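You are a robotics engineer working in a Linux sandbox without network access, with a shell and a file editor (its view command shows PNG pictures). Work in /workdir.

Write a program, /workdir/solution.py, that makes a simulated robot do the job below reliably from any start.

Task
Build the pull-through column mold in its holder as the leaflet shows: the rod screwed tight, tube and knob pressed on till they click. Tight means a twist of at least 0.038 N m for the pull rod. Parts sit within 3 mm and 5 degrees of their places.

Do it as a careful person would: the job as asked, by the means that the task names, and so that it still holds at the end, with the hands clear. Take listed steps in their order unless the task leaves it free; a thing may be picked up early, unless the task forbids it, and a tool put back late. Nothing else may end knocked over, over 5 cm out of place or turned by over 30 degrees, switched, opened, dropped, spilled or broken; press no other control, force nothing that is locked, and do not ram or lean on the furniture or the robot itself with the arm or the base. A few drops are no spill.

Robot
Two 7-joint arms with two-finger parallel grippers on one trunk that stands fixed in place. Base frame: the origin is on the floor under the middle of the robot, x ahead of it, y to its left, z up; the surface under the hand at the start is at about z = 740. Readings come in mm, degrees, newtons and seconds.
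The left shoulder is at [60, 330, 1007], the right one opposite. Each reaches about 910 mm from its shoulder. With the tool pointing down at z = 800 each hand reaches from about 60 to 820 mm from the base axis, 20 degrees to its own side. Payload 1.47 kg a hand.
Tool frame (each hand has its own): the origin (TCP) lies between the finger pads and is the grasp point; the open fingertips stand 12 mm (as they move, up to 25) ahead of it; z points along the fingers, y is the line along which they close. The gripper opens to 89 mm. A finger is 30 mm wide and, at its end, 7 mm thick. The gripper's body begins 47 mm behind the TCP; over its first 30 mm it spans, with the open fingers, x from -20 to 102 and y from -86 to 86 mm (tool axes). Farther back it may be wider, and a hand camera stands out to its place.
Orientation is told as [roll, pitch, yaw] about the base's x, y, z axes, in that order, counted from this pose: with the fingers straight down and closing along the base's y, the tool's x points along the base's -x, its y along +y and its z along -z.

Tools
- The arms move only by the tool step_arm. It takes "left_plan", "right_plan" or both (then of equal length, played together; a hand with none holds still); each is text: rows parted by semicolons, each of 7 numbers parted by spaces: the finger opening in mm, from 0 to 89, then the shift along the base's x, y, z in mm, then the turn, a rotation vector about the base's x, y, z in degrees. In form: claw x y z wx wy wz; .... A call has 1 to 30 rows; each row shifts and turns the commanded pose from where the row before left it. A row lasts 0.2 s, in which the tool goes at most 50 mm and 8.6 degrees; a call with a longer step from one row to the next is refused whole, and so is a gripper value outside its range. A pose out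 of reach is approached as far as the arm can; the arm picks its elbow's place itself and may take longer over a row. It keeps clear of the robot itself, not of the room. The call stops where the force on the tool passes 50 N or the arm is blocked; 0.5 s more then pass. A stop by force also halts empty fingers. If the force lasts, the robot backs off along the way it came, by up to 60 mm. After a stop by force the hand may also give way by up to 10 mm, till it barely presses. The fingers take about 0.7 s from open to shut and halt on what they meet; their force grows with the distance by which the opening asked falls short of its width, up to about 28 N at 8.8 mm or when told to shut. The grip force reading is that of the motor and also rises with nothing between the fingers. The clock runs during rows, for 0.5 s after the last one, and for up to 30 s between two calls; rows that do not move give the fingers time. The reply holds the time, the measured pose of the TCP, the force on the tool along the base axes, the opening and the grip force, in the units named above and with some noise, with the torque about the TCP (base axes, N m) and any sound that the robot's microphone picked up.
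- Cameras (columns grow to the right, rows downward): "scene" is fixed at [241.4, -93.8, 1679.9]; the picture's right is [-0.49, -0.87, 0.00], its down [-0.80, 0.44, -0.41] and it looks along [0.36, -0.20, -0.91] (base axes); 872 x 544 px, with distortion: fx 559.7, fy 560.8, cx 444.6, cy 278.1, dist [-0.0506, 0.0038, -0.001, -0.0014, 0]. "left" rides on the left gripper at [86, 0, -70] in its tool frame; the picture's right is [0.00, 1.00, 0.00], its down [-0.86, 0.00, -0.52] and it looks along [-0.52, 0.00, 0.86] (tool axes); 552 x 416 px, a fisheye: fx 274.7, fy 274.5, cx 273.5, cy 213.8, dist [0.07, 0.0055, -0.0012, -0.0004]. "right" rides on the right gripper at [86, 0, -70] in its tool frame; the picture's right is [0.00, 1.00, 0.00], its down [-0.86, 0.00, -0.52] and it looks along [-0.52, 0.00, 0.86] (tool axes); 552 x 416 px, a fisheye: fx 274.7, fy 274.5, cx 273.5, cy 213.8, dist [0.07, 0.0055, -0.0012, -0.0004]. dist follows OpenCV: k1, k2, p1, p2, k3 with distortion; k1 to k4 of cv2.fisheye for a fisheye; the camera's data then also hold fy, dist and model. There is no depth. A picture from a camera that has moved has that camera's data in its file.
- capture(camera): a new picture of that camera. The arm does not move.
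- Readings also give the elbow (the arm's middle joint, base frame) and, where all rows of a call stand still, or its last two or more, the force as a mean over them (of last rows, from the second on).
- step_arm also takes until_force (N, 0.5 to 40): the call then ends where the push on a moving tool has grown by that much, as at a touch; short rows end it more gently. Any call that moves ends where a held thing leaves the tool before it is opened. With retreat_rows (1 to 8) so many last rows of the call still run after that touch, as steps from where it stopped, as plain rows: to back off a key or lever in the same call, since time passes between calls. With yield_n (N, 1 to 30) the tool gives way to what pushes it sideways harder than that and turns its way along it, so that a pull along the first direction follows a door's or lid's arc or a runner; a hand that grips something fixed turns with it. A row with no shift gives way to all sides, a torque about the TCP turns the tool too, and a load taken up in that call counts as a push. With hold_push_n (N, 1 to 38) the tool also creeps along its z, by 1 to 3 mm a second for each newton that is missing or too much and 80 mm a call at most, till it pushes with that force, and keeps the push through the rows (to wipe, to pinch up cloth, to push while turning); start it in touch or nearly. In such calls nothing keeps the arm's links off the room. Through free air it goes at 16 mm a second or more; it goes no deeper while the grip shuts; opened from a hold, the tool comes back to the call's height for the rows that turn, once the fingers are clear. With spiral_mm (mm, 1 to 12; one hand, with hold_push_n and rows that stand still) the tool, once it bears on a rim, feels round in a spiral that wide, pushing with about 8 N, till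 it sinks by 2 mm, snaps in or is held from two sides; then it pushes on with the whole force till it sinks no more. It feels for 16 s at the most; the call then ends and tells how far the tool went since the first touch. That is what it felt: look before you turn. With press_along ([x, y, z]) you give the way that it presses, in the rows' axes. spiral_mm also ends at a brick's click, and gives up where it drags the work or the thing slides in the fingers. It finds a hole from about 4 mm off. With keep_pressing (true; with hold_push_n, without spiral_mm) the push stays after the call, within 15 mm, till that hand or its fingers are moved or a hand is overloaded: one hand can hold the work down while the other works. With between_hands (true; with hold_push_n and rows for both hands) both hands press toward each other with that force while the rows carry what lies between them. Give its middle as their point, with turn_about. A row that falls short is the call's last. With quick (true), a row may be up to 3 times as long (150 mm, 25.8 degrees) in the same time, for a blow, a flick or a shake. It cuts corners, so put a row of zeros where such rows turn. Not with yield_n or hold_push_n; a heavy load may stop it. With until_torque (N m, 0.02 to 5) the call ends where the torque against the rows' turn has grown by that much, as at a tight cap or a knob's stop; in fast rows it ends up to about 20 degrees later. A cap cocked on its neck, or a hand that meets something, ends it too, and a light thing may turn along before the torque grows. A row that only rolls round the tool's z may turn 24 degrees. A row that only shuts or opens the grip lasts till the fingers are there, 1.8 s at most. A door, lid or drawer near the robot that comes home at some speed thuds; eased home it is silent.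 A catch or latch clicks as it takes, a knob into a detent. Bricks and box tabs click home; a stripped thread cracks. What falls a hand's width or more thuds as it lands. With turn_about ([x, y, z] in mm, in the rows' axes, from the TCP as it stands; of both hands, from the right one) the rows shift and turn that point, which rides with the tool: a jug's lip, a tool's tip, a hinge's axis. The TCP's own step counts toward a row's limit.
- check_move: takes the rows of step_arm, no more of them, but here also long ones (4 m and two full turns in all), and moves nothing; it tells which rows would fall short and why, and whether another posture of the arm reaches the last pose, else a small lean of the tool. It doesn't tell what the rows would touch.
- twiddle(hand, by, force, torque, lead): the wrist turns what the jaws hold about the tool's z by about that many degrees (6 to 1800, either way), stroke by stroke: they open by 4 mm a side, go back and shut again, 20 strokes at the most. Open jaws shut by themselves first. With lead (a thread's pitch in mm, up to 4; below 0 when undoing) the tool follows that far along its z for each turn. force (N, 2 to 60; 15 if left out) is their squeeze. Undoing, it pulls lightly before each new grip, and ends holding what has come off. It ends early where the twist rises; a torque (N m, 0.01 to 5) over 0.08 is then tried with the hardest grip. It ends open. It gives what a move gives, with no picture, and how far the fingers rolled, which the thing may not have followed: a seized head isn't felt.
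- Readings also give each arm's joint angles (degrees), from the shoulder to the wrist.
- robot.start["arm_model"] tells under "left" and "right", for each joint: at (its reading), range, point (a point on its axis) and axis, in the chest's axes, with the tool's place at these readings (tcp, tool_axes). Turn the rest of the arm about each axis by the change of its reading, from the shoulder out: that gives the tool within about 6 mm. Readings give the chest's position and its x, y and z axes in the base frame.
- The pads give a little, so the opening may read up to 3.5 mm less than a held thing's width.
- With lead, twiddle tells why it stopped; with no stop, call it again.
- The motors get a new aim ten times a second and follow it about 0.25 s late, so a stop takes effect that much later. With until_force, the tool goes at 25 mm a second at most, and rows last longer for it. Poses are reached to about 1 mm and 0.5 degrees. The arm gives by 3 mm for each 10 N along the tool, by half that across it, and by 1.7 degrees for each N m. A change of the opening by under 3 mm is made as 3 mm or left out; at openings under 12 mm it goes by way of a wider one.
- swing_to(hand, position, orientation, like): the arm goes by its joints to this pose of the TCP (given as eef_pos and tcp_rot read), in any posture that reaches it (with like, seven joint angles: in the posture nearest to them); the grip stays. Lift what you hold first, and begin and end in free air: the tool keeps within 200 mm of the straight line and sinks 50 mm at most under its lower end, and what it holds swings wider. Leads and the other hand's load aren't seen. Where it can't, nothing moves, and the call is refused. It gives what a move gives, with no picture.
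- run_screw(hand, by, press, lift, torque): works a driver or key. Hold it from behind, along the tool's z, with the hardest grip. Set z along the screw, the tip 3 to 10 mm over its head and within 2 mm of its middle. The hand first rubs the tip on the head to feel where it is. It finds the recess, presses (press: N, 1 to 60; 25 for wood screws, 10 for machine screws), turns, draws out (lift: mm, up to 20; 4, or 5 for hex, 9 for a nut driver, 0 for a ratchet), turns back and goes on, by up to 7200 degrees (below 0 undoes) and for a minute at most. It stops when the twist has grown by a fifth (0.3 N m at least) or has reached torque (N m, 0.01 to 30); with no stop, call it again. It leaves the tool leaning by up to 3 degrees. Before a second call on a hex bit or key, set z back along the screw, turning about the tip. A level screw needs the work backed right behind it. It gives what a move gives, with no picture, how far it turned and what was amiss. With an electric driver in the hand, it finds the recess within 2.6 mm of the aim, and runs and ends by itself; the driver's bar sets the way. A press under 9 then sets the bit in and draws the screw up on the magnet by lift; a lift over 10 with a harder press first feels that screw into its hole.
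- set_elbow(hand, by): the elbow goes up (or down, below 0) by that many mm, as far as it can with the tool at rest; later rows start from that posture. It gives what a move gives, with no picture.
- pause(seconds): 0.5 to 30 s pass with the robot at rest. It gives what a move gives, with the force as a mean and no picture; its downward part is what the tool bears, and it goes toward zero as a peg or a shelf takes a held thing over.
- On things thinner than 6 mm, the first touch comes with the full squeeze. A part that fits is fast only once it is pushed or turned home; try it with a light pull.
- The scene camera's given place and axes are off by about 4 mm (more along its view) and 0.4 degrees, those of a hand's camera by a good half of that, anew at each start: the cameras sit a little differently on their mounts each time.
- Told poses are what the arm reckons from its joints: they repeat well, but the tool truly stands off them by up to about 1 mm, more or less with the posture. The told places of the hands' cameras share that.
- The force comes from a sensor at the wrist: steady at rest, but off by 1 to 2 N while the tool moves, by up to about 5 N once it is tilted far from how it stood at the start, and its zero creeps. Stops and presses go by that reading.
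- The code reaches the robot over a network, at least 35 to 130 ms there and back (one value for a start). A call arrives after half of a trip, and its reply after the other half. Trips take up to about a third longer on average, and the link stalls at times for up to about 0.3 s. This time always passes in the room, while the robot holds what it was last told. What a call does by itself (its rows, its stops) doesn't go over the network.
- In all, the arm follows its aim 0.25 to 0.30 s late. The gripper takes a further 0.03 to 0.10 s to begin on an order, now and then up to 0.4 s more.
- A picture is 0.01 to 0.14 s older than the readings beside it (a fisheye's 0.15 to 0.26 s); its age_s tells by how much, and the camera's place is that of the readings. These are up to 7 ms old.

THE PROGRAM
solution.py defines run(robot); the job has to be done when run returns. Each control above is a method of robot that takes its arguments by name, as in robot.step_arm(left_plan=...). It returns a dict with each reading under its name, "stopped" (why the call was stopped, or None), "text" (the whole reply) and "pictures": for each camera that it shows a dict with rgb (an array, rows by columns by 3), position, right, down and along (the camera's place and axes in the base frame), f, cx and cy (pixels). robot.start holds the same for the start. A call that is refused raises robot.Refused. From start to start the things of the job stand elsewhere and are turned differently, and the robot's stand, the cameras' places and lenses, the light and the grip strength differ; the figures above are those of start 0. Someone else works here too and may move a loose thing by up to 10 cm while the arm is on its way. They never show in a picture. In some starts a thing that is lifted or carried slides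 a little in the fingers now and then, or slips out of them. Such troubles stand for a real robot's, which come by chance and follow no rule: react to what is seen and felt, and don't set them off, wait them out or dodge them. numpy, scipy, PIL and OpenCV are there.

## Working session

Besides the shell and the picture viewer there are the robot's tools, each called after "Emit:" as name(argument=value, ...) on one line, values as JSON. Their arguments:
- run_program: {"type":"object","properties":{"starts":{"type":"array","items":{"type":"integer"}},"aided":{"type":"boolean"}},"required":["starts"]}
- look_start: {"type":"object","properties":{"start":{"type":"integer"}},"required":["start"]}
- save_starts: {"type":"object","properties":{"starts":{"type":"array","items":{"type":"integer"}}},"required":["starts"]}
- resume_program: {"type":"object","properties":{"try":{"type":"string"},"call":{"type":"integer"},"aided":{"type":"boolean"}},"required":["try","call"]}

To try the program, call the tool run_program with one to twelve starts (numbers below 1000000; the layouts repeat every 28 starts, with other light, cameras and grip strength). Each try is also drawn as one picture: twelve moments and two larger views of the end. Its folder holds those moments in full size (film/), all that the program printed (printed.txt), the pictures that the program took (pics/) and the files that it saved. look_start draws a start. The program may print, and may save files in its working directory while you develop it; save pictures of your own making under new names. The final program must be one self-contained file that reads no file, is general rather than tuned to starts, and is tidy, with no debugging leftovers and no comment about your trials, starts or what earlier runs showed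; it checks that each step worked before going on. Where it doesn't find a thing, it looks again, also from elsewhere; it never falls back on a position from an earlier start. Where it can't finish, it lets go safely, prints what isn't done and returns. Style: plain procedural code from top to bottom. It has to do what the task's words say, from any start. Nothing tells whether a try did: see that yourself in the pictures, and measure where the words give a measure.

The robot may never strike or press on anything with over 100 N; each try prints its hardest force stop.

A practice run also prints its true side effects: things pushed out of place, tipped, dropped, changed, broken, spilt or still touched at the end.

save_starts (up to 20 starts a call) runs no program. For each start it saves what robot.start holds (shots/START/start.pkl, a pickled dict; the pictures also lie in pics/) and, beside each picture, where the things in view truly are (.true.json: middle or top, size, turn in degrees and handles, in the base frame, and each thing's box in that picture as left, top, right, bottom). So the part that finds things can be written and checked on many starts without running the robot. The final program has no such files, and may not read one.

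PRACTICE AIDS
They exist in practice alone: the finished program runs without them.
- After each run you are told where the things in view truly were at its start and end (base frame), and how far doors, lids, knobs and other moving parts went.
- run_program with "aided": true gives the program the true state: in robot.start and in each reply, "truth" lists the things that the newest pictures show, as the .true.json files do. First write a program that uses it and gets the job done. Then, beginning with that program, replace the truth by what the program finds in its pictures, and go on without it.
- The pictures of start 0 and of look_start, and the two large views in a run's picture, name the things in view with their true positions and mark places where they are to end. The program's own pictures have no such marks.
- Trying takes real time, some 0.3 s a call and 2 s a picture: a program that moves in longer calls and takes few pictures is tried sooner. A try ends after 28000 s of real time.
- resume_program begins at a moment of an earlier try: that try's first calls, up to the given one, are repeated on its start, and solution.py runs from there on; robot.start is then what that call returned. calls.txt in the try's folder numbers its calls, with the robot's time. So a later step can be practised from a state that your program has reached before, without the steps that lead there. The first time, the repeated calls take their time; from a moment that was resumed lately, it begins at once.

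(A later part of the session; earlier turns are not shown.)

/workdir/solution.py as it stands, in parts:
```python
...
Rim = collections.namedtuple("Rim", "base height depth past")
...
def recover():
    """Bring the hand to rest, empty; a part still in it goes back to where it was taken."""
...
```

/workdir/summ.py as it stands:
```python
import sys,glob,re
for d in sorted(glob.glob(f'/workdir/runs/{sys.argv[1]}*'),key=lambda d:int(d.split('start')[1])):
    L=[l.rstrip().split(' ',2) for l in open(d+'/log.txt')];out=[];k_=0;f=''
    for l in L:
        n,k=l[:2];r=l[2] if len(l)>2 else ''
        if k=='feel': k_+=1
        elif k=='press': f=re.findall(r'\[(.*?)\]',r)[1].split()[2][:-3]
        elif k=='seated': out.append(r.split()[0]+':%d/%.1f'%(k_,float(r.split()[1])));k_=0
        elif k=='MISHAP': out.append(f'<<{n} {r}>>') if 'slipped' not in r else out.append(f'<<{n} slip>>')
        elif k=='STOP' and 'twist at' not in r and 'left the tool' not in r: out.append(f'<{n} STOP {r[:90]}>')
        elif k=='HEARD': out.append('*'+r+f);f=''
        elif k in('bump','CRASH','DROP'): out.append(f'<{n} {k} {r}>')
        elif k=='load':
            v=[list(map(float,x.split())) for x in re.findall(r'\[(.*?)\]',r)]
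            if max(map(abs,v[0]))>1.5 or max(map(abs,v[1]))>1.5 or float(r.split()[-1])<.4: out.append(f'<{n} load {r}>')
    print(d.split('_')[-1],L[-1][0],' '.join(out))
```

```bash
cd /workdir; cp solution.py w/sol_030.py
python summ.py 030 | cut -c1-700;  grep -h "gripped cup" runs/030*/log.txt | awk '{print $4"/"$5}' | tr '\n' ' '; echo; grep -v route runs/030_start36/log.txt | awk '$1>=255' | cut -c1-170 | grep -v "stock block\|slid?\|near_seat cone" | awk '$2!="feel" && $2!="load" && $2!="rim" || c++<14'
```

```text
start29 330 <<40 slip>> cup:4/-1.0 screen:3/-0.1 rod:1/-0.5 tube:4/-1.8 *snap20 lid:1/2.8 cone:5/0.9 knob:1/0.0 *snap17
start34 342 cup:1/-0.7 screen:2/-0.6 <97 load rod [-0.37 0.21 11.85] [0.00 -0.03 -0.00] 0.69> rod:1/-0.5 <140 load tube [-2.18 0.31 8.14] [-0.10 2.31 -0.11] 0.71> <151 load tube [-5.05 0.05 5.27] [-0.05 1.62 -0.09] 0.81> tube:6/6.7 *snap26 lid:1/2.8 cone:1/0.1 <<279 the fingers did not close on the knob>> knob:1/-0.5 *snap10
start35 289 cup:1/-0.9 screen:1/-0.1 rod:1/-0.2 tube:5/-0.3 *snap27 lid:1/1.8 cone:1/0.2 knob:1/0.1 *snap22
start36 659 cup:2/-0.8 screen:21/1.2 rod:1/0.0 tube:7/0.2 *snap23 lid:1/2.5 <300 load cone [-3.35 0.04 0.41] [-0.06 -4.21 -0.01] 0.84> cone:7/0.1 *thud24 <<322 slip>> <<582 the knob does not go into its seat>> knob:82/0.6 *snap21
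start37 326 cup:4/-0.7 screen:2/-0.1 rod:1/-0.3 tube:3/0.6 *snap24 <200 bump [0.05 -0.49 -3.80] [-0.30 0.80 1.10]> <<201 the fingers met something on their way to the lid>> lid:1/3.2 cone:1/0.5 knob:1/0.3 *snap25
start38 319 cup:1/-0.6 screen:2/-0.6 rod:1/-0.7 tube:4/-0.3 *snap29 lid:1/2.0 cone:1/0.2 <<253 the fingers did not close on the knob>> knob:1/-0.0 *snap18
start39 438 <<35 the cup is no longer where it was>> cup:4/-1.5 screen:1/-0.2 rod:1/-0.7 <166 load tube [-0.26 -0.19 6.73] [0.01 -0.28 -0.04] 0.80> tube:7/0.6 *snap18 lid:1/2.3 cone:1/0.1 <<279 the knob is no longer where it was>> <<303 the knob is no longer where it was>> *thud20 <<333 slip>> knob:1/-1.6 *snap25
start40 487 <43 load cup [-1.00 0.38 8.03] [-0.07 -3.13 0.08] 0.67> cup:1/-0.7 <81 load screen [-0.58 0.08 -0.32] [-0.52 -0.01 1.88] 0.73> <209 load screen [-0.25 0.02 0.00] [-0.62 -0.00 2.31] 0.71> <221 load screen [0.06 0.02 0.02] [-0.42 0.01 1.53] 0.79> <<223 the screen does not go into its seat>> <262 load screen [0.18 0.10 -1.04] [3.23 0.20 -12.25] 0.77> screen:64/0.5 rod:1/-0.1 tube:4/0.3 *snap23 lid:1/2.7 cone:1/0.6 <450 load knob [0.31 -0.07 -3.35] [-0.00 0.61 0.00] 0.82> knob:1/0.8 *snap22
start41 364 <<40 slip>> cup:2/-1.1 <99 load screen [-0.08 -0.17 0.36] [0.01 0.29 -6.68] 0.87> screen:2/1.3 rod:1/-0.6 tube:18/-0.2 *snap30 lid:1/1.9 cone:2/-0.7 knob:1/0.2 *snap25
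start42 288 cup:1/-1.0 screen:1/-0.1 rod:1/-0.3 tube:4/-0.4 *snap19 lid:1/1.4 cone:1/0.2 knob:1/0.7 *snap23
50.50/13.50 49.70/6.00 49.10/4.80 49.50/5.00 50.00/3.90 49.10/4.00 49.60/5.60 49.30/4.70 52.00/11.40 49.30/7.70 49.90/5.40 49.20/5.00 
257 load lid [-0.08 -0.05 0.09] [0.01 -0.02 0.01] 0.87
257 rim tube [-0.03 -0.01 0.03 0.00 -0.00 0.00 0.20 0.03 0.00 0.00 0.06] [0.87 0.60]
260 feel lid (0.00 0.00 0.00) (0.57 -0.09 0.26 2.58) [-0.10 0.00 0.40]
262 load lid [-0.09 -0.03 0.11] [0.00 0.01 0.02] 0.88
262 seated lid 2.47 [-0.30 0.10 0.20]
271 near_seat lid [0.86 -0.14 -0.29] [-0.06 -0.48 0.22] (0.93 0.36) 1.22 [0.84]
271 plan cone 1.14 ([715.36 -143.44 786.84 208.03 0.00 -0.00] 65.40 [588.73 -329.70 901.82 180.31 0.00 -0.00] 65.40 [0.00 0.00 46.62])
274 locate cone [0.75 -0.13 0.29] [-0.06 0.43 -0.04] 0.91 2.39 [0.80]
278 gripped cone 50.00 7.80 [-0.10 0.40 0.60] [-0.29 -0.32 -0.02]
282 load cone [0.38 0.23 0.45] [0.04 -0.01 0.00] 0.78
282 rim rod [-0.05 0.04 0.06 0.00 -0.00 0.00 0.02 -0.14 -0.00 0.00 0.00] [0.78 0.61]
286 feel cone (0.00 0.00 0.00) (0.06 -0.13 -29.86 13.78) [-0.10 0.30 0.80]
288 load cone [0.34 0.03 -0.32] [-0.03 -0.23 -0.00] 0.78
288 rim lid [0.10 0.01 -0.17 -0.00 -0.03 -0.00 -0.03 0.02 0.00 0.00 0.05] [0.83 0.91]
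290 feel cone (0.00 0.00 0.00) (0.48 0.22 -30.08 14.48) [-0.30 0.60 0.60]
292 feel cone (-0.40 -0.20 0.00) (-0.87 -0.40 -30.08 14.18) [0.00 0.40 0.40]
294 feel cone (-0.60 0.40 0.00) (-0.30 0.23 -30.08 14.08) [-0.10 0.50 0.60]
296 feel cone (0.00 -0.60 0.00) (0.09 -0.88 -30.08 14.48) [-0.10 0.40 0.80]
298 feel cone (-0.20 -0.20 0.00) (-0.39 0.55 -30.08 13.77) [0.00 0.20 0.80]
304 seated cone 0.12 [-0.30 0.40 0.40]
313 plan knob 1.52 ([726.06 -341.46 770.50 233.07 11.99 -9.01] 37.70 [583.14 -329.43 941.49 180.14 0.04 -15.00] 37.70 [4.90 0.00 30.28])
316 locate knob [0.70 -0.03 -0.01] [0.13 -0.22 -0.02] 0.63 0.76 [0.59]
320 gripped knob 23.50 28.40 [-0.30 0.30 0.20] [4.30 -0.40 1.59]
322 STOP stopped in row 7 (right hand): the held thing left the tool; the commanded pose is now the measured one
322 HEARD thud
322 MISHAP the knob has slipped from the fingers
343 near_seat knob [0.60 0.20 1.07] [0.21 0.11 -0.00] (0.24 0.23) -0.19 [-0.00]
343 stock knob (1.55 1.29 0.54) ([721.71 -265.22 751.77] 90.00 -42.94)
343 plan knob inf None
343 plan knob inf None
343 plan knob inf None
343 plan knob inf None
343 plan knob 6.57 ([722.45 -265.90 767.69 317.06 -0.00 -0.00] 37.70 [527.00 -156.00 767.69 180.00 -0.00 -0.00] 37.70 [-15.93 0.00 12.00])
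343 plan knob 4.13 ([511.96 -156.00 770.81 180.00 -0.00 -45.00] 37.70 [593.01 -347.80 938.25 105.14 43.44 11.75] 37.70 [-19.04 0.00 27.04])
347 locate knob [0.59 -0.68 -0.03] [-0.11 -0.11 -0.26] 0.80 0.88 [0.81]
351 gripped knob 23.50 28.20 [0.00 0.40 0.10] [-0.33 -0.85 15.36]
380 near_seat knob [0.18 0.31 9.17] [0.05 0.01 -0.00] (0.25 0.26) -0.15 [-0.10]
380 stock knob (1.35 1.15 0.46) ([527.13 -157.15 751.22] 0.00 -3.83)
380 plan knob 0.80 ([527.13 -157.15 768.14 176.17 0.00 0.00] 37.70 [588.04 -329.42 939.14 180.14 0.00 -0.00] 37.70 [0.00 0.00 27.93])
383 locate knob [0.06 0.36 0.00] [0.09 -0.11 0.01] 0.50 0.42 [0.44]
387 gripped knob 24.00 27.70 [-0.30 0.40 0.40] [0.04 -0.28 -0.14]
582 MISHAP the knob does not go into its seat
611 near_seat knob [0.38 -0.68 9.02] [-0.11 -0.06 0.00] (0.17 0.19) -0.31 [-0.01]
611 stock knob (1.55 1.49 0.48) ([527.62 -156.46 751.77] 90.00 175.54)
611 plan knob 4.01 ([511.63 -155.21 770.81 175.54 -3.50 -44.86] 37.70 [593.04 -347.80 938.25 105.14 43.44 11.75] 37.70 [-19.04 0.00 27.04])
614 locate knob [0.02 0.04 0.02] [-0.02 -0.03 0.49] 0.88 0.98 [0.80]
618 gripped knob 23.50 28.10 [-0.40 0.40 0.30] [-12.43 0.80 14.32]
629 seated knob 0.64 [0.20 0.80 0.90]
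638 near_seat knob [0.91 0.04 -0.07] [-0.42 -0.46 0.00] (0.87 0.32) 1.29 [0.38]
642 press knob [0.00 0.00 0.00 0.00 0.00 0.00] [0.10 0.40 0.90] 0.00 
643 press knob [0.10 -0.80 -0.30 0.00 0.00 -0.10] [-0.20 0.60 3.60] 0.00 
644 press knob [0.40 -0.30 -0.30 0.00 0.00 -0.30] [-0.50 0.20 6.00] 0.00 
645 press knob [0.90 0.20 -0.20 -0.00 -0.10 -0.40] [-0.70 0.10 9.10] 0.00 
646 press knob [0.80 0.30 -0.30 0.00 0.10 -0.10] [-0.10 0.30 12.10] 0.00 
647 press knob [0.90 0.10 -0.40 0.00 0.00 -0.20] [-0.20 0.30 14.70] 0.00 
648 press knob [0.90 0.40 -0.50 0.00 0.00 -0.30] [-0.60 0.20 17.50] 0.00 
649 press knob [0.60 0.10 -0.60 0.00 0.00 -0.20] [-0.10 0.50 18.70] 0.00 
650 press knob [0.90 0.00 -0.70 0.00 0.00 -0.30] [-0.40 0.40 21.40] 0.00 
651 HEARD snap
651 press knob [0.90 0.40 -1.80 0.00 -0.20 0.20] [-0.30 0.20 23.10] 0.00 snap
659 near_seat knob [1.19 0.06 -1.08] [-0.57 -0.33 -0.02] (0.85 0.32) 1.23 [0.35]
```

```bash
cd /workdir && ls && cat mk.sh && wc -l v.py p.py t.py dev.py solution.py
```

```text
cam.py
chaos.py
dev.py
dims.py
e1.py
e10.py
e11.py
e12.py
e13.py
e14.py
e2.py
e3.py
e4.py
e5.py
e6.py
e7.py
e8.py
e9.py
fit0.py
g1.py
g2.py
g3.py
g4.py
g5.py
g6.py
g7.py
g8.py
h1.py
h10.py
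h11.py
h12.py
h2.py
h3.py
h4.py
h5.py
h6.py
h7.py
h8.py
h9.py
k1.py
k2.py
k3.py
k4.py
k5.py
k6.py
k7.py
k8.py
k9.py
lib0.py
lib1.py
m1.py
m10.py
m11.py
m12.py
m2.py
m3.py
m4.py
m5.py
m6.py
m7.py
m8.py
m9.py
mk.sh
mont.py
n1.py
n10.py
n11.py
n12.py
n13.py
n2.py
n3.py
n4.py
n5.py
n6.py
n7.py
n8.py
n9.py
off.py
p.py
pics
q1.py
q10.py
q11.py
q12.py
q13.py
q2.py
q3.py
q4.py
q5.py
q6.py
q7.py
q8.py
q9.py
rep.py
res.py
runs
shots
show.sh
solution.py
start0
summ.py
t.py
v.py
w
x1.py
#!/bin/bash
cat "$@" > /workdir/solution.py
   633 v.py
   254 p.py
   505 t.py
    37 dev.py
  1429 solution.py
  2858 total
```

```bash
cd /workdir && cat v.py
```

```text
"""Builds the pull-through column mold in its holder, with the right hand and its camera.

Every part is found by fitting a model of it to pictures, taken with a grip that
is checked against everything else on the table, measured again in the fingers,
felt into its seat and then looked at.  Lengths are in mm and angles in degrees.
A pose is a 4 x 4 matrix; a part's own frame lies in the middle of its underside.
"""
import collections
import itertools
import types

import cv2
import numpy as np
from numpy.linalg import inv, norm
from scipy import ndimage
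from scipy.spatial import KDTree
from scipy.spatial.transform import Rotation

ORDER = ["cup", "screen", "rod", "tube", "lid", "cone", "knob"]

# The outline of each thing, ring by ring: (height, radius) or (height, half x, half y).
RINGS = {
    "holder": [(0, 0, 0), (0, 44, 49), (20, 44, 49), (20, 29.7, 29.7), (10, 29.7, 29.7), (10, 0, 0)],
    "block": [(0, 0, 0), (0, 50, 24), (30, 50, 24), (30, 0, 0)],
    "cup": [(0, 0, 0), (0, 28.7, 28.7), (25, 28.7, 28.7), (25, 25.5, 25.5), (9, 25.5, 25.5),
            (9, 21.3, 21.3), (5, 21.3, 21.3), (5, 0, 0)],
    "screen": [(0, 0, 0), (0, 21.1, 21.1), (3.8, 21.1, 21.1), (3.8, 18, 18), (3.7, 18, 18), (3.7, 7.5), (20, 7.5),
               (20, 2.9), (10, 2.9), (10, 0)],
    "rod": [(0, 0), (0, 2.5), (10, 2.5), (10, 4), (145, 4), (145, 2.5), (155, 2.5), (155, 0)],
    "tube": [(0, 22.7, 22.7), (0, 25, 25), (100, 25, 25), (100, 22.7, 22.7), (0, 22.7, 22.7), (0, 25, 25)],
    "lid": [(6, 8.5), (6, 19, 19), (0, 19, 19), (0, 21.3, 21.3), (6, 21.3, 21.3), (6, 24.8, 24.8),
            (16, 24.8, 24.8), (16, 8.5), (6, 8.5), (6, 19, 19)],
    "cone": [(0, 4.5), (0, 7.5), (14, 7.5), (14, 11.7), (17.5, 11.7), (34, 25.7), (44, 25.7), (44, 24),
             (35, 24), (16, 4.5), (0, 4.5), (0, 7.5)],
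    "knob": [(0, 0), (0, 11.55), (18.5, 11.55), (19.8, 11.05), (22, 9), (22, 0)],
    "finger": [(0, 0, 0), (0, 14.5, 20), (2, 14.5, 20), (2, 15.5, 21), (7, 15.5, 21), (7, 0, 0)],
}
COLOUR = {"holder": "brown", "block": "pale", "cup": "teal", "screen": "orange", "rod": "pale",
          "tube": "pale", "lid": "teal", "cone": "pale", "knob": "black"}
# The tilts at which a thing can rest on the table, the likeliest first.
RESTS = {"holder": [0], "block": [0], "cup": [0, 90, 180], "screen": [0, 128, 180], "rod": [90], "tube": [90, 0],
         "lid": [0, 90, 180], "cone": [0, 62, 180], "knob": [0, 90, 180]}
ROUND = ("rod", "cone", "knob")
EITHER_WAY_UP = ("rod", "tube")
# How sure a find has to be.
SURE = 1.05

DOWN = np.diag([-1.0, 1, -1, 1])
UP = np.array([0.0, 0, 1])

# What the program knows at the moment.
now = types.SimpleNamespace()


class Mishap(Exception):
    """A step that did not go as planned."""


# ---------------------------------------------------------------- geometry

def frame(shift=(0, 0, 0), turn=(0, 0, 0)):
    """The pose with this origin and this rotation vector."""
    pose = np.eye(4)
    pose[:3, :3] = cv2.Rodrigues(np.radians(np.array(turn, float)))[0]
    pose[:3, 3] = shift
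    return pose


def turn_of(pose):
    return Rotation.from_matrix(pose[:3, :3]).as_rotvec(degrees=True)


def tilt_of(pose):
    return np.degrees(np.arccos(np.clip(pose[2, 2], -1, 1)))


def apply(pose, points):
    return np.asarray(points, float) @ pose[:3, :3].T + pose[:3, 3]


def unit(vectors):
    return vectors / np.maximum(norm(vectors, axis=-1, keepdims=True), 1e-9)


def loft(rings):
    """A model from its rings: pieces of edge with the faces on both sides, triangles and surface points."""
    angle = np.radians(np.arange(0, 360, 7.5))
    circle = np.c_[np.cos(angle), np.sin(angle)]
    square = circle / np.abs(circle).max(1, keepdims=True)
    corner = np.array([np.c_[circle * ring[1] if len(ring) == 2 else square * ring[1:], np.full(48, ring[0])]
                       for ring in rings])
    beside = np.roll(corner, -1, 1)
    normal = unit(np.cross(beside[1:] - corner[:-1], corner[1:] - beside[:-1]))
    edges = [((corner[k] + beside[k]) / 2, beside[k] - corner[k], normal[k - 1], normal[k])
             for k in range(1, len(rings) - 1)]
    surface = list(corner)
    for k, rise in enumerate(np.diff(corner, axis=0)):
        count = int(norm(rise, axis=1).min() / 3) + 1
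        for share in (np.arange(count) + 0.5) / count:
            surface.append(corner[k] + share * rise)
            if abs(rise[0, 2]) > 2:
                edges.append((surface[-1], rise / count, normal[k], np.roll(normal[k], 1, 0)))
    surface = np.concatenate([ring + share * (np.roll(ring, -1, 0) - ring) for share in (0, 0.33, 0.67) for ring in surface])
    surface = surface[np.unique(np.round(surface / 3), axis=0, return_index=True)[1]]
    few = corner[:, 6::12] if all(len(ring) == 3 for ring in rings) else corner
    next_few = np.roll(few, -1, 1)
    triangles = np.concatenate([np.stack([few[:-1], next_few[:-1], next_few[1:]], 2),
                                np.stack([few[:-1], next_few[1:], few[1:]], 2)]).reshape(-1, 3, 3)
    point, along, face_a, face_b = (np.concatenate(column) for column in zip(*edges))
    corners = few.reshape(-1, 3)
    return dict(point=point, along=along, face_a=face_a, face_b=face_b, triangles=triangles, surface=surface,
                corners=corners, middle=(corners.max(0) + corners.min(0)) / 2, half=np.ptp(corners, axis=0) / 2)


MODEL = {name: loft(rings) for name, rings in RINGS.items()}


def middle_of(name, pose):
    return apply(pose, MODEL[name]["middle"])


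def resting(name, tilt, yaw, place):
    """The pose of a thing that rests on the table with its middle over a place."""
    pose = frame(turn=(0, 0, yaw)) @ frame(turn=(0, tilt, 0))
    lowest = apply(pose, MODEL[name]["corners"])[:, 2].min()
    return frame([*(place[:2] - middle_of(name, pose)[:2]), now.table - lowest]) @ pose


def surfaces(names):
    return np.concatenate([np.zeros((0, 3))] + [apply(now.poses[name], MODEL[name]["surface"]) for name in names])


def fingertip(opening):
    """How far the fingertips stand ahead of the TCP."""
    return np.sqrt(55 ** 2 - (opening / 2 - 9) ** 2) - 30


def hand_boxes(opening):
    """The hand as boxes in the tool's frame, each as its lowest and its highest corner."""
    gap, tip = opening / 2, fingertip(opening)
    finger = [(15.5, gap, gap + 7, tip - 42, tip), (8, gap, gap + 13, tip - 42, tip - 10),
              (14, gap, gap + 26, -50, tip - 36), (14, gap / 2, gap + 41, -90, -42)]
    boxes = [[(-x, y0, z0), (x, y1, z1)] for x, y0, y1, z0, z1 in finger]
    boxes += [[(-x, -y1, z0), (x, -y0, z1)] for x, y0, y1, z0, z1 in finger]
    boxes += [[(-24, -52, -85), (24, 52, -47)], [(-38, -52, -160), (38, 52, -85)], [(-53, -17, -118), (0, 17, -83)],
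              [(72, -16, -101), (109, 16, -65)], [(30, -16, -132), (90, 16, -90)], [(-45, -45, -300), (45, 45, -160)]]
    return np.array(boxes, float)


def box_corners(boxes):
    return np.stack([boxes[:, pick, [0, 1, 2]] for pick in itertools.product((0, 1), repeat=3)], 1)


# ---------------------------------------------------------------- pictures

def project(view, points):
    """Where points in the camera's frame lie in its picture."""
    off_axis = np.hypot(points[..., 0], points[..., 1])
    angle = np.arctan2(off_axis, points[..., 2])
    bent = angle * np.polyval([*view["dist"][3::-1], 1], angle ** 2) / np.maximum(off_axis, 1e-9)
    return points[..., :2] * bent[..., None] * (view["f"], view["fy"]) + (view["cx"], view["cy"])


def to_camera(view):
    return inv(view["tool"] @ now.mount)


def pixels(view, points):
    return project(view, apply(to_camera(view), points))


def value_at(image, places):
    """An image's values at these pixels, and those of its border for pixels outside of it."""
    places = np.clip(places + 0.5, 0, (image.shape[1] - 1, image.shape[0] - 1)).astype(int)
    return image[places[..., 1], places[..., 0]]


def outline(places):
    return cv2.convexHull(places.astype(np.float32))[:, 0]


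def silhouette(view, name, pose):
    return outline(pixels(view, apply(pose, MODEL[name]["corners"]))).round().astype(int)


def ramp(values, low, high):
    return np.clip((values - low) / (high - low), 0, 1)


def develop(view, margin=5):
    """Balance a picture on the table's wood, sort its pixels by colour and mark those the hand leaves free."""
    view["image"] = cv2.GaussianBlur(view["rgb"] * np.float32((110, 90, 60) / now.wood), (0, 0), 0.7)
    red, green, blue = np.log((cv2.GaussianBlur(view["image"], (0, 0), 0.7) + 1) / np.float32((111, 91, 61))).transpose(2, 0, 1)
    tape = ramp(blue - green, 0.45, 0.55) * ramp(green - red, 0.25, 0.35)
    teal = ramp(green - red, 0.35, 0.55) * (1 - tape)
    orange = ramp(red - blue, 0.22, 0.42) * ramp(red - green, 0.05, 0.15)
    brown = ramp(red + 0.7 * blue - 1.7 * green, 0.03, 0.12) * ramp(green, -0.2, -0.5) * (1 - orange)
    plain = (1 - teal) * (1 - orange) * (1 - brown)
    dark = ramp(green - 0.7 * (blue - red), -0.65, -0.9)
    pale = ramp(blue - red, 0.14, 0.3)
    view.update(teal=teal, orange=orange, brown=brown, black=(1 - teal) * (1 - 0.4 * np.maximum(brown, orange)) * ramp(green - 0.7 * (blue - red), -0.5, -0.85),
                pale=plain * pale * (1 - tape) * ramp(green, -0.9, -0.6),
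                table=np.maximum(plain * (1 - pale) * (1 - dark), cv2.dilate(tape, np.ones((5, 5)))))
    hand = np.ones(red.shape, np.uint8)
    cv2.circle(hand, (int(view["cx"]), int(view["cy"])), 325, 0, -1)
    for corners in box_corners(hand_boxes(view["opening"])[:8]):
        cv2.fillConvexPoly(hand, outline(project(view, apply(inv(now.mount), corners))).astype(int), 1)
    hand[int(project(view, apply(inv(now.mount), (17, 0, -47)))[1]):] = 1
    view["free"] = np.float32(1 - cv2.dilate(hand, np.ones((2 * margin + 1,) * 2, np.uint8)))
    view["free"][[0, -1]] = view["free"][:, [0, -1]] = 0


def finger_poses(opening):
    """The poses of both fingers' models in the tool's frame."""
    return [frame((0, side * opening / 2, fingertip(opening) - 21), (-90 * side, 0, 0)) for side in (-1, 1)]


def hidden(points, triangles):
    """Which points lie behind one of the triangles, all in the camera's frame."""
    side_a, side_b, back = triangles[:, 1] - triangles[:, 0], triangles[:, 2] - triangles[:, 0], -triangles[:, 0]
    normal = np.cross(side_a, side_b)
    facing = -points @ normal.T
    facing[np.abs(facing) < 1e-9] = 1e-9
    a = points @ np.cross(side_b, back).T / facing
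    b = points @ np.cross(back, side_a).T / facing
    share = (back * normal).sum(1) / facing
    return ((a >= 0) & (b >= 0) & (a + b <= 1) & (share > 0) & (share < 1 - 0.6 / norm(points, axis=1)[:, None])).any(1)


def edges_in_view(view, name, pose, others):
    """The pieces of a model's outline and creases that a picture should show; the pose is in the camera's frame."""
    model = MODEL[name]
    sight = unit(inv(pose)[:3, 3] - model["point"])
    a, b = (sight * model["face_a"]).sum(1), (sight * model["face_b"]).sum(1)
    crease = (model["face_a"] * model["face_b"]).sum(1) < 0.85
    shown = ((a > 0) != (b > 0)) | (crease & (np.minimum(a, b) > 0.12))
    points = apply(pose, model["point"])
    if name == "finger":
        shown &= (apply(now.mount, points)[:, 2] > fingertip(view["opening"]) - 22) & (model["point"][:, 2] != 2)
    else:
        shown &= value_at(view["free"], project(view, points)) > 0
    shown = np.flatnonzero(shown)
    for other, where in [(name, pose)] + [(other, to_camera(view) @ where) for other, where in others.items()]:
        off = norm(np.cross(unit(points[shown]), middle_of(other, where)), axis=1)
        near = off < norm(MODEL[other]["half"])
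        shown = np.setdiff1d(shown, shown[near][hidden(points[shown[near]], apply(where, MODEL[other]["triangles"]))])
    return model["point"][shown], model["along"][shown]


def match_edges(view, points, alongs, reach):
    """For each piece of edge: the picture's nearest edge, the way across it, its clearness and the piece's length."""
    start, end = project(view, points - alongs / 2), project(view, points + alongs / 2)
    place, along = project(view, points), unit(end - start)
    across = along[:, ::-1] * (-1, 1)
    steps = np.arange(-reach - 1, reach + 1.1, 0.5)
    profile = 0
    for aside in (-1.5, 0, 1.5):
        line = np.float32((place + aside * along)[:, None] + steps[:, None] * across[:, None])
        profile = profile + cv2.remap(view["image"], line, None, cv2.INTER_CUBIC, borderMode=cv2.BORDER_REPLICATE) / 3
    slope = norm(profile[:, 2:] - profile[:, :-2], axis=2)
    peak = (slope[:, 1:-1] >= slope[:, 2:]) & (slope[:, 1:-1] > slope[:, :-2])
    worth = peak * np.sqrt(slope[:, 1:-1]) * np.exp(-(steps[2:-2] / reach) ** 2)
    best = worth.argmax(1)
    before, top, after = (slope[np.arange(len(best)), best + k] for k in range(3))
    offset = steps[best + 2] + np.clip(0.25 * (before - after) / np.minimum(before - 2 * top + after, -1e-6), -1, 1)
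    return (place + offset[:, None] * across, across, ramp(top, 1.5, 8) * (worth.max(1) > 0),
            np.minimum(norm(end - start, axis=1), 6))


def align(items, poses_for, leeway, reaches):
    """Vary some numbers, from zero and within about their leeway, till models lie on the pictures' edges.

    An item is a picture, a model's name and the things that may hide it; poses_for gives each item's pose in
    the camera's frame.  Returns the numbers and, for each item, the lengths of edge that fit and that do not.
    """
    numbers = np.zeros(len(leeway))
    stiffness = np.diag(np.array(leeway, float) ** -2)
    lengths = np.zeros((len(items), 2))
    for reach in reaches:
        poses = poses_for(numbers)
        if reach in (reaches[0], 2):
            edges = {k: edges_in_view(view, name, poses[k], others) for k, (view, name, others) in enumerate(items)}
            edges = {k: edge for k, edge in edges.items() if len(edge[0])}
        if not edges:
            return numbers, lengths
        found, across, clear, length = map(np.concatenate, zip(*(
            match_edges(items[k][0], apply(poses[k], point), along @ poses[k][:3, :3].T, reach)
            for k, (point, along) in edges.items())))

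        def misses(trial):
            moved = poses_for(trial)
            places = np.concatenate([project(items[k][0], apply(moved[k], edge[0])) for k, edge in edges.items()])
            return ((places - found) * across).sum(1)

        miss = misses(numbers)
        gradient = np.array([misses(numbers + step) - miss for step in 0.01 * np.eye(len(numbers))]).T / 0.01
        for _ in range(4):
            weight = clear * length / 3 / (1 + (4 * miss / reach) ** 2)
            change = -np.linalg.solve(gradient.T * weight @ gradient + stiffness,
                                      gradient.T @ (weight * miss) + stiffness @ numbers)
            numbers, miss = numbers + change, miss + gradient @ change
    owner = np.concatenate([np.full(len(edge[0]), k) for k, edge in edges.items()])
    good = clear * (np.abs(miss) < 0.9)
    np.add.at(lengths, owner, np.c_[good, 1 - good] * length[:, None])
< truncated lines 305-367 >
...eturn value_at(image, pixels(view, apply(pose, np.outer(heights, UP) + side) + shifts[:, None])).mean(1)

    coloured = np.maximum(view["teal"], view["orange"])
    top = norm(along(view["image"], (151, 153), -near_side) - along(view["image"], (156.5, 158), -near_side), axis=1)
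    tip = along(coloured, range(-14, -2, 2), near_side) - along(coloured, range(2, 26, 4), near_side)
    return along(view["free"], [158], -near_side) * ramp(top, 10, 60) + tip


def likeness(name, poses, view, shifts):
    """For each pose and each shift of a part: how well its edges and its colour agree with a picture, in pixels of edge."""
    nearness, camera = edge_nearness(view), to_camera(view)
    scores = []
    for pose in poses:
        points, alongs = edges_in_view(view, name, camera @ pose, now.poses)
        run = pixels(view, apply(pose, points + alongs / 2)) - pixels(view, apply(pose, points - alongs / 2))
        ways = np.round(np.arctan2(run[:, 1], run[:, 0]) * 8 / np.pi).astype(int) % 8
        places = pixels(view, apply(pose, points) + shifts[:, None])
        near = value_at(view["free"], places) * (value_at(nearness, places)[:, np.arange(len(ways)), ways] - 0.35)
        lengths = np.minimum(norm(run, axis=1), 8)
        if name == "rod":
            scores.append(near @ (lengths * (np.abs(points[:, 2] - 85) > 50)) + 25 * rod_ends(pose, view, shifts))
        else:
            scores.append(near @ lengths + 100 * overlap(name, pose, [view], shifts))
    return np.array(scores)


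def best_overlap(name, poses, views, shifts, on_table=False):
    """The best of some poses, each with each of some shifts, and its score."""
    scores = np.array([overlap(name, pose, views, shifts, on_table) for pose in poses]) - 0.001 * norm(shifts, axis=1)
    pose, shift = np.unravel_index(scores.argmax(), scores.shape)
    return frame(shifts[shift]) @ poses[pose], scores.max()


def grid(*axes):
    return np.stack(np.meshgrid(*axes, indexing="ij"), -1).reshape(-1, len(axes)).astype(float)


def turned(name, pose, turn):
    """A thing's pose after a turn about its middle."""
    middle = middle_of(name, pose)
    return frame(middle, turn) @ frame(-middle) @ pose


def flipped(name, pose):
    return turned(name, pose, 180 * pose[:3, 0])


# ---------------------------------------------------------------- finding things on the table

FLOOR_X, FLOOR_Y = np.arange(160, 1100, 4), np.arange(-900, 300, 4)
FLOOR_SHAPE = (len(FLOOR_X), len(FLOOR_Y))


def mosaic(views, colour, height, doubt=0.3):
    """How much of a colour the pictures show over each cell of the table at a height; less where few of them show it."""
    cells = grid(FLOOR_X, FLOOR_Y, [height])
    total = count = 0
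    for view in views:
        places = pixels(view, cells)
        free = value_at(view["free"], places)
        total, count = total + free * value_at(view[colour], places), count + free
    return (total / (count + doubt)).reshape(FLOOR_SHAPE)


def without_others(view, name):
    """A picture in which the other known parts no longer count for this thing's colour."""
    colour = view[COLOUR[name]].copy()
    for other, pose in now.poses.items():
        if other not in (name, "rod") and COLOUR[other] == COLOUR[name]:
            cv2.fillConvexPoly(colour, silhouette(view, other, pose), 0.2)
    return {**view, COLOUR[name]: colour}


def supported(name, pose):
    """Whether a thing in this pose touches the table or another known thing, and is not sunk in the table."""
    points = apply(pose, MODEL[name]["surface"])
    height = points[:, 2].min() - now.table
    return height > -4 and (height < 5 or KDTree(points).query(surfaces(set(now.poses) - {name}), distance_upper_bound=6)[0].min() < 6)


def settle(name, pose, views):
    """Fit a thing that lies flat or, if the pictures clearly say so, leans on something; returns its pose and the evidence."""
    flat, _, evidence = max((fit(name, pose, views, (10, 10, 1, 0.01, 0.01, 10), reaches=(*first, 2, 1.5, 1.5))
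                             for first in ((7, 5, 3), (2,))), key=lambda result: result[2])
    flat[2, 3] = pose[2, 3]
    leaning, _, more = fit(name, pose, views, (8, 8, 8, 10, 10, 10), reaches=(7, 7, 5, 3, 2, 1.5, 1.5))
    return (leaning, more - 0.2) if more - 0.2 > evidence and supported(name, leaning) else (flat, evidence)


def search(name, views, floor):
    """The pose in which the pictures show a thing on the table, or None, and how sure that is."""
    model = MODEL[name]
    views = [without_others(view, name) for view in views]
    seen = floor * mosaic(views, COLOUR[name], now.table + min(2 * model["half"][2], 35) - 5)
    size = model["half"][1] / 4
    blobs = ndimage.gaussian_filter(seen, size / 2) - ndimage.gaussian_filter(seen, size * 1.6)
    peaks = np.argwhere((blobs == ndimage.maximum_filter(blobs, int(1.5 * size) + 1)) & (blobs > 0.1))
    span = model["half"].max() * np.linspace(-0.48, 0.48, 9)
    guesses = []
    for i, j in sorted(peaks, key=lambda peak: -blobs[tuple(peak)])[:10]:
        place = np.array([FLOOR_X[i], FLOOR_Y[j], now.table])
        near = [view for view in views if value_at(view["free"], pixels(view, place))]
        on_holder = name in ORDER and norm(place - now.poses["holder"][:3, 3]) < 60
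        for tilt in RESTS[name]:
            period = 360 if tilt % 180 else 1 if name in ROUND else 90 if name in ORDER else 180
            poses = [resting(name, tilt, yaw, place) for yaw in range(0, period, 15)]
            shifts = grid(span, span, (0, 10, 20) if on_holder else [0])
            guesses.append((*best_overlap(name, poses, near, shifts, True), near, tilt))
    results = [(None, 0)]
    for pose, score, near, tilt in sorted(guesses, key=lambda guess: -guess[1])[:12]:
        if score > max(0.2, max(sure for _, sure in results) - 1):
            poses = [turned(name, pose, (0, 0, yaw)) for yaw in (0, -4, 4, -8, 8)]
            pose, score = best_overlap(name, poses, near, grid(span / 3, span / 3, [0]), True)
            pose, evidence = settle(name, pose, near)
            results.append((pose, score + 0.7 * evidence + 0.05 * (tilt == RESTS[name][0])))
    return max(results, key=lambda result: result[1])


def pointing(direction):
    """The least turn that brings the upward axis into some direction."""
    return frame(turn=unit(np.cross(UP, direction)) * np.degrees(np.arccos(unit(direction)[2])))


def brightest(volume, levels, spacing, count):
    """The places of the highest peaks in a volume over the table."""
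    peaks = np.argwhere((volume == ndimage.maximum_filter(volume, spacing)) & (volume > 0.4 * volume.max()))
    i, j, k = peaks[np.argsort(-volume[tuple(peaks.T)])[:count]].T
    return np.c_[FLOOR_X[i], FLOOR_Y[j], now.table + levels[k]]


def search_askew(name, views, floor):
    """Like search, for a part that may lean in any way on other things."""
    views = [without_others(view, name) for view in views]
    levels = np.arange(4, 200, 8)
    seen = np.stack([floor * mosaic(views, COLOUR[name], now.table + level, 1) for level in levels], -1)
    size = MODEL[name]["half"].mean() / np.array([4, 4, 8])
    blobs = ndimage.gaussian_filter(seen ** 2, size / 2) - ndimage.gaussian_filter(seen ** 2, size * 1.6)
    heights, yaws = np.linspace(-0.995, 0.995, 150), 137.5 * np.arange(150)
    turns = [frame(turn=(0, 0, yaw)) @ frame(turn=(0, np.degrees(np.arccos(height)), 0)) @ frame(turn=(0, 0, spin))
             for height, yaw in zip(heights, yaws) for spin in range(0, 1 if name in ROUND else 90, 15)]
    steps = grid(*[(0, -1, 1)] * 3)
    results = [(None, 0)]
    for place in brightest(blobs, levels, 9, 4):
        near = [view for view in views if value_at(view["free"], pixels(view, place))]
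        guesses = [best_overlap(name, [frame(place) @ turn @ frame(-MODEL[name]["middle"])], near, 4 * steps) for turn in turns]
        for pose, score in sorted(guesses, key=lambda guess: -guess[1])[:12]:
            if score > max(0.25, max(sure for _, sure in results) - 1.2):
                for step in (8, 4):
                    pose, score = best_overlap(name, [turned(name, pose, step * turn) for turn in steps], near, step / 3 * steps)
                pose, _, evidence = fit(name, pose, near, (5, 5, 5, 8, 8, 8), reaches=(6, 4, 3, 2, 1.5, 1.5))
                if supported(name, pose):
                    results.append((pose, score + 0.7 * (evidence - 0.2)))
    return max(results, key=lambda result: result[1])


def rod_in_block(views):
    """The rod's pose if it stands in one of the block's holes, or None, and how sure that is."""
    results = [(None, 0)]
    for x in (-31.5, 31.5) if "block" in now.poses else ():
        hole = frame((*apply(now.poses["block"], (x, 0, 0))[:2], now.table + 22))
        for lean, yaw in [(0, 0)] + [(4, yaw) for yaw in range(0, 360, 30)]:
            pose = hole @ frame(turn=(0, 0, yaw)) @ frame(turn=(0, lean, 0)) @ frame(-18 * UP)
            pose, share, _ = fit("rod", pose, views, (1, 1, 0.5, 0.5, 0.5, 0.01), reaches=(3, 2, 1.5))
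            results.append((pose, 2.3 * share))
    return max(results, key=lambda result: result[1])


def thin_things(view):
    """How much each pixel looks like thin bare metal."""
    thick = cv2.dilate(cv2.morphologyEx(view["pale"], cv2.MORPH_OPEN, np.ones((13, 13))), np.ones((9, 9)))
    return without_others(view, "rod")["pale"] * (view["table"] < 1) * (1 - 0.8 * thick)


def rod_fallen(views, floor):
    """The pose of a fallen rod, from a line in space on which all pictures show something thin, and how sure that is."""
    levels = np.arange(0, 160, 4)
    marked = [{**view, "thin": thin_things(view)} for view in views]
    seen = np.stack([floor * mosaic(marked, "thin", now.table + level, 1.5) for level in levels], -1)
    peaks = brightest(ndimage.gaussian_filter(seen, 0.7), levels, 5, 250)
    start, end = peaks[np.argwhere(np.abs(norm(peaks - peaks[:, None], axis=2) - 95) < 55).T]
    along = unit(end - start)
    lines = start[:, None] + along[:, None] * np.arange(-112, 156, 4)[:, None]
    values = ndimage.map_coordinates(seen, ((lines - (FLOOR_X[0], FLOOR_Y[0], now.table)) / 4).T, order=1).T
    scores = ndimage.uniform_filter1d(values, 38, mode="constant")
    results, tried = [(None, 0)], np.zeros((1, 3))
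    for k in np.argsort(-scores.max(1))[:2000]:
        middle = lines[k, scores[k].argmax()]
        if norm(middle - tried, axis=1).min() > 6 and len(results) < 9:
            tried = np.r_[tried, [middle]]
            pose = frame(middle) @ pointing(along[k] * np.copysign(1, along[k, 2])) @ frame(-MODEL["rod"]["middle"])
            pose, share, evidence = fit("rod", pose, views, (4, 4, 6, 3, 3, 0.01), pose, reaches=(5, 4, 3, 2, 1.5, 1.5))
            if supported("rod", pose) and middle_of("rod", pose)[2] > now.table + 2:
                trace("line", middle, along[k], scores[k].max(), middle_of("rod", pose), tilt_of(pose), share, evidence)
                results.append((pose, 1.2 * (scores[k].max() + share)))
    return max(results, key=lambda result: result[1])


def table_cells(views):
    """The cells of the table's top up to its near and its right edge, and those of them free of large things."""
    wood = ndimage.gaussian_filter(mosaic(views, "table", now.table), 2) > 0.5
    near = np.argmax(wood.mean(1) > 0.55)
    side = np.argmax(wood[near:near + 90].mean(0) > 0.55)
    table = np.zeros(FLOOR_SHAPE, bool)
    table[near + 3:, side + 3:] = True
    patches, _ = ndimage.label(table & ~ndimage.grey_opening(~wood & table, 30))
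    return table, patches == np.bincount(patches[patches > 0]).argmax()


def footprints(names):
    """The cells of the table that lie under some known things or right beside them."""
    return KDTree(surfaces(names)[:, :2]).query(grid(FLOOR_X, FLOOR_Y), distance_upper_bound=6)[0].reshape(FLOOR_SHAPE) < 6


def with_strangers(view):
    """A picture that also tells where it shows bare wood, and where something that is not known."""
    wood = cv2.erode(view["table"], np.ones((3, 3))) > 0.5
    known = np.zeros(wood.shape, np.uint8)
    for name, pose in now.poses.items():
        cv2.fillConvexPoly(known, silhouette(view, name, pose), 1)
    return {**view, "wood": wood & (view["free"] > 0), "strange": ~wood & (cv2.dilate(known, np.ones((7, 7))) == 0)}


def map_clutter(views, table):
    """Points on whatever else stands on the table: all the room over it through which no picture shows bare wood."""
    views, levels = [with_strangers(view) for view in views], np.arange(3, 290, 6)
    cells = grid(FLOOR_X, FLOOR_Y, [now.table])
    covered = ndimage.binary_erosion(table, iterations=3) & ~footprints(now.poses) & (mosaic(views, "strange", now.table) > 0)
    height = np.where(covered, levels[-1], 0).ravel()
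    for level, view in itertools.product(levels[:-1], views):
        solid = np.flatnonzero(height > level)
        height[solid[value_at(view["wood"], pixels(view, cells[solid] + level * UP))]] = level
    height = ndimage.grey_closing(ndimage.grey_opening(height.reshape(FLOOR_SHAPE), 2), 5)
    lean = 3 * FLOOR_X[:, None]  # the leaflets lean away, which no picture from the front can show
    height = np.minimum(height, np.minimum.accumulate(np.maximum(height, 40) - lean) + lean)
    now.open_floor = table & (height < 5)
    solid = height[:, :, None] > levels
    solid[:, :, 1:] |= solid[:, :, :-1]
    i, j, k = np.nonzero(solid & ~ndimage.binary_erosion(solid, border_value=1))
    now.clutter = np.c_[FLOOR_X[i], FLOOR_Y[j], now.table + levels[k]]


def wood_colour(views):
    """The usual colour of the table in some pictures."""
    colours = []
    for view in views:
        places = pixels(view, grid(range(400, 750, 12), range(-650, -50, 12), [now.table]))
        colours.append(value_at(view["rgb"], places[((places > 10) & (places < (540, 235))).all(1)]))
    return np.median(np.concatenate(colours), 0)


def calibrate(views):
    """Fit the camera's place on the hand, and the holder's on the table, to pictures of the holder and the fingers."""
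    mount, holder = now.mount, now.poses["holder"]
    items = [(view, "holder", {}) for view in views] + [(view, "finger", {}) for view in views for _ in (0, 1)]

    def corrected(numbers):
        return mount @ frame(numbers[:3], numbers[3:6]), frame(numbers[6:9]) @ holder @ frame(turn=(0, 0, numbers[9]))

    def poses_for(numbers):
        camera, pose = corrected(numbers)
        return ([inv(view["tool"] @ camera) @ pose for view in views]
                + [inv(camera) @ finger for view in views for finger in finger_poses(view["opening"])])

    numbers, lengths = align(items, poses_for, (4, 4, 4, 1, 1, 1, 10, 10, 10, 5), (12, 8, 5, 3, 2, 1.5, 1.5))
    now.mount, now.poses["holder"] = corrected(numbers)
    trace("calibrate", now.mount[:3, 3], numbers[3:6], now.poses["holder"][:3, 3], turn_of(now.poses["holder"])[2], lengths[:, 0] / (lengths.sum(1) + 1))
    return lengths[:, 0].sum() / (lengths.sum() + 1)
```

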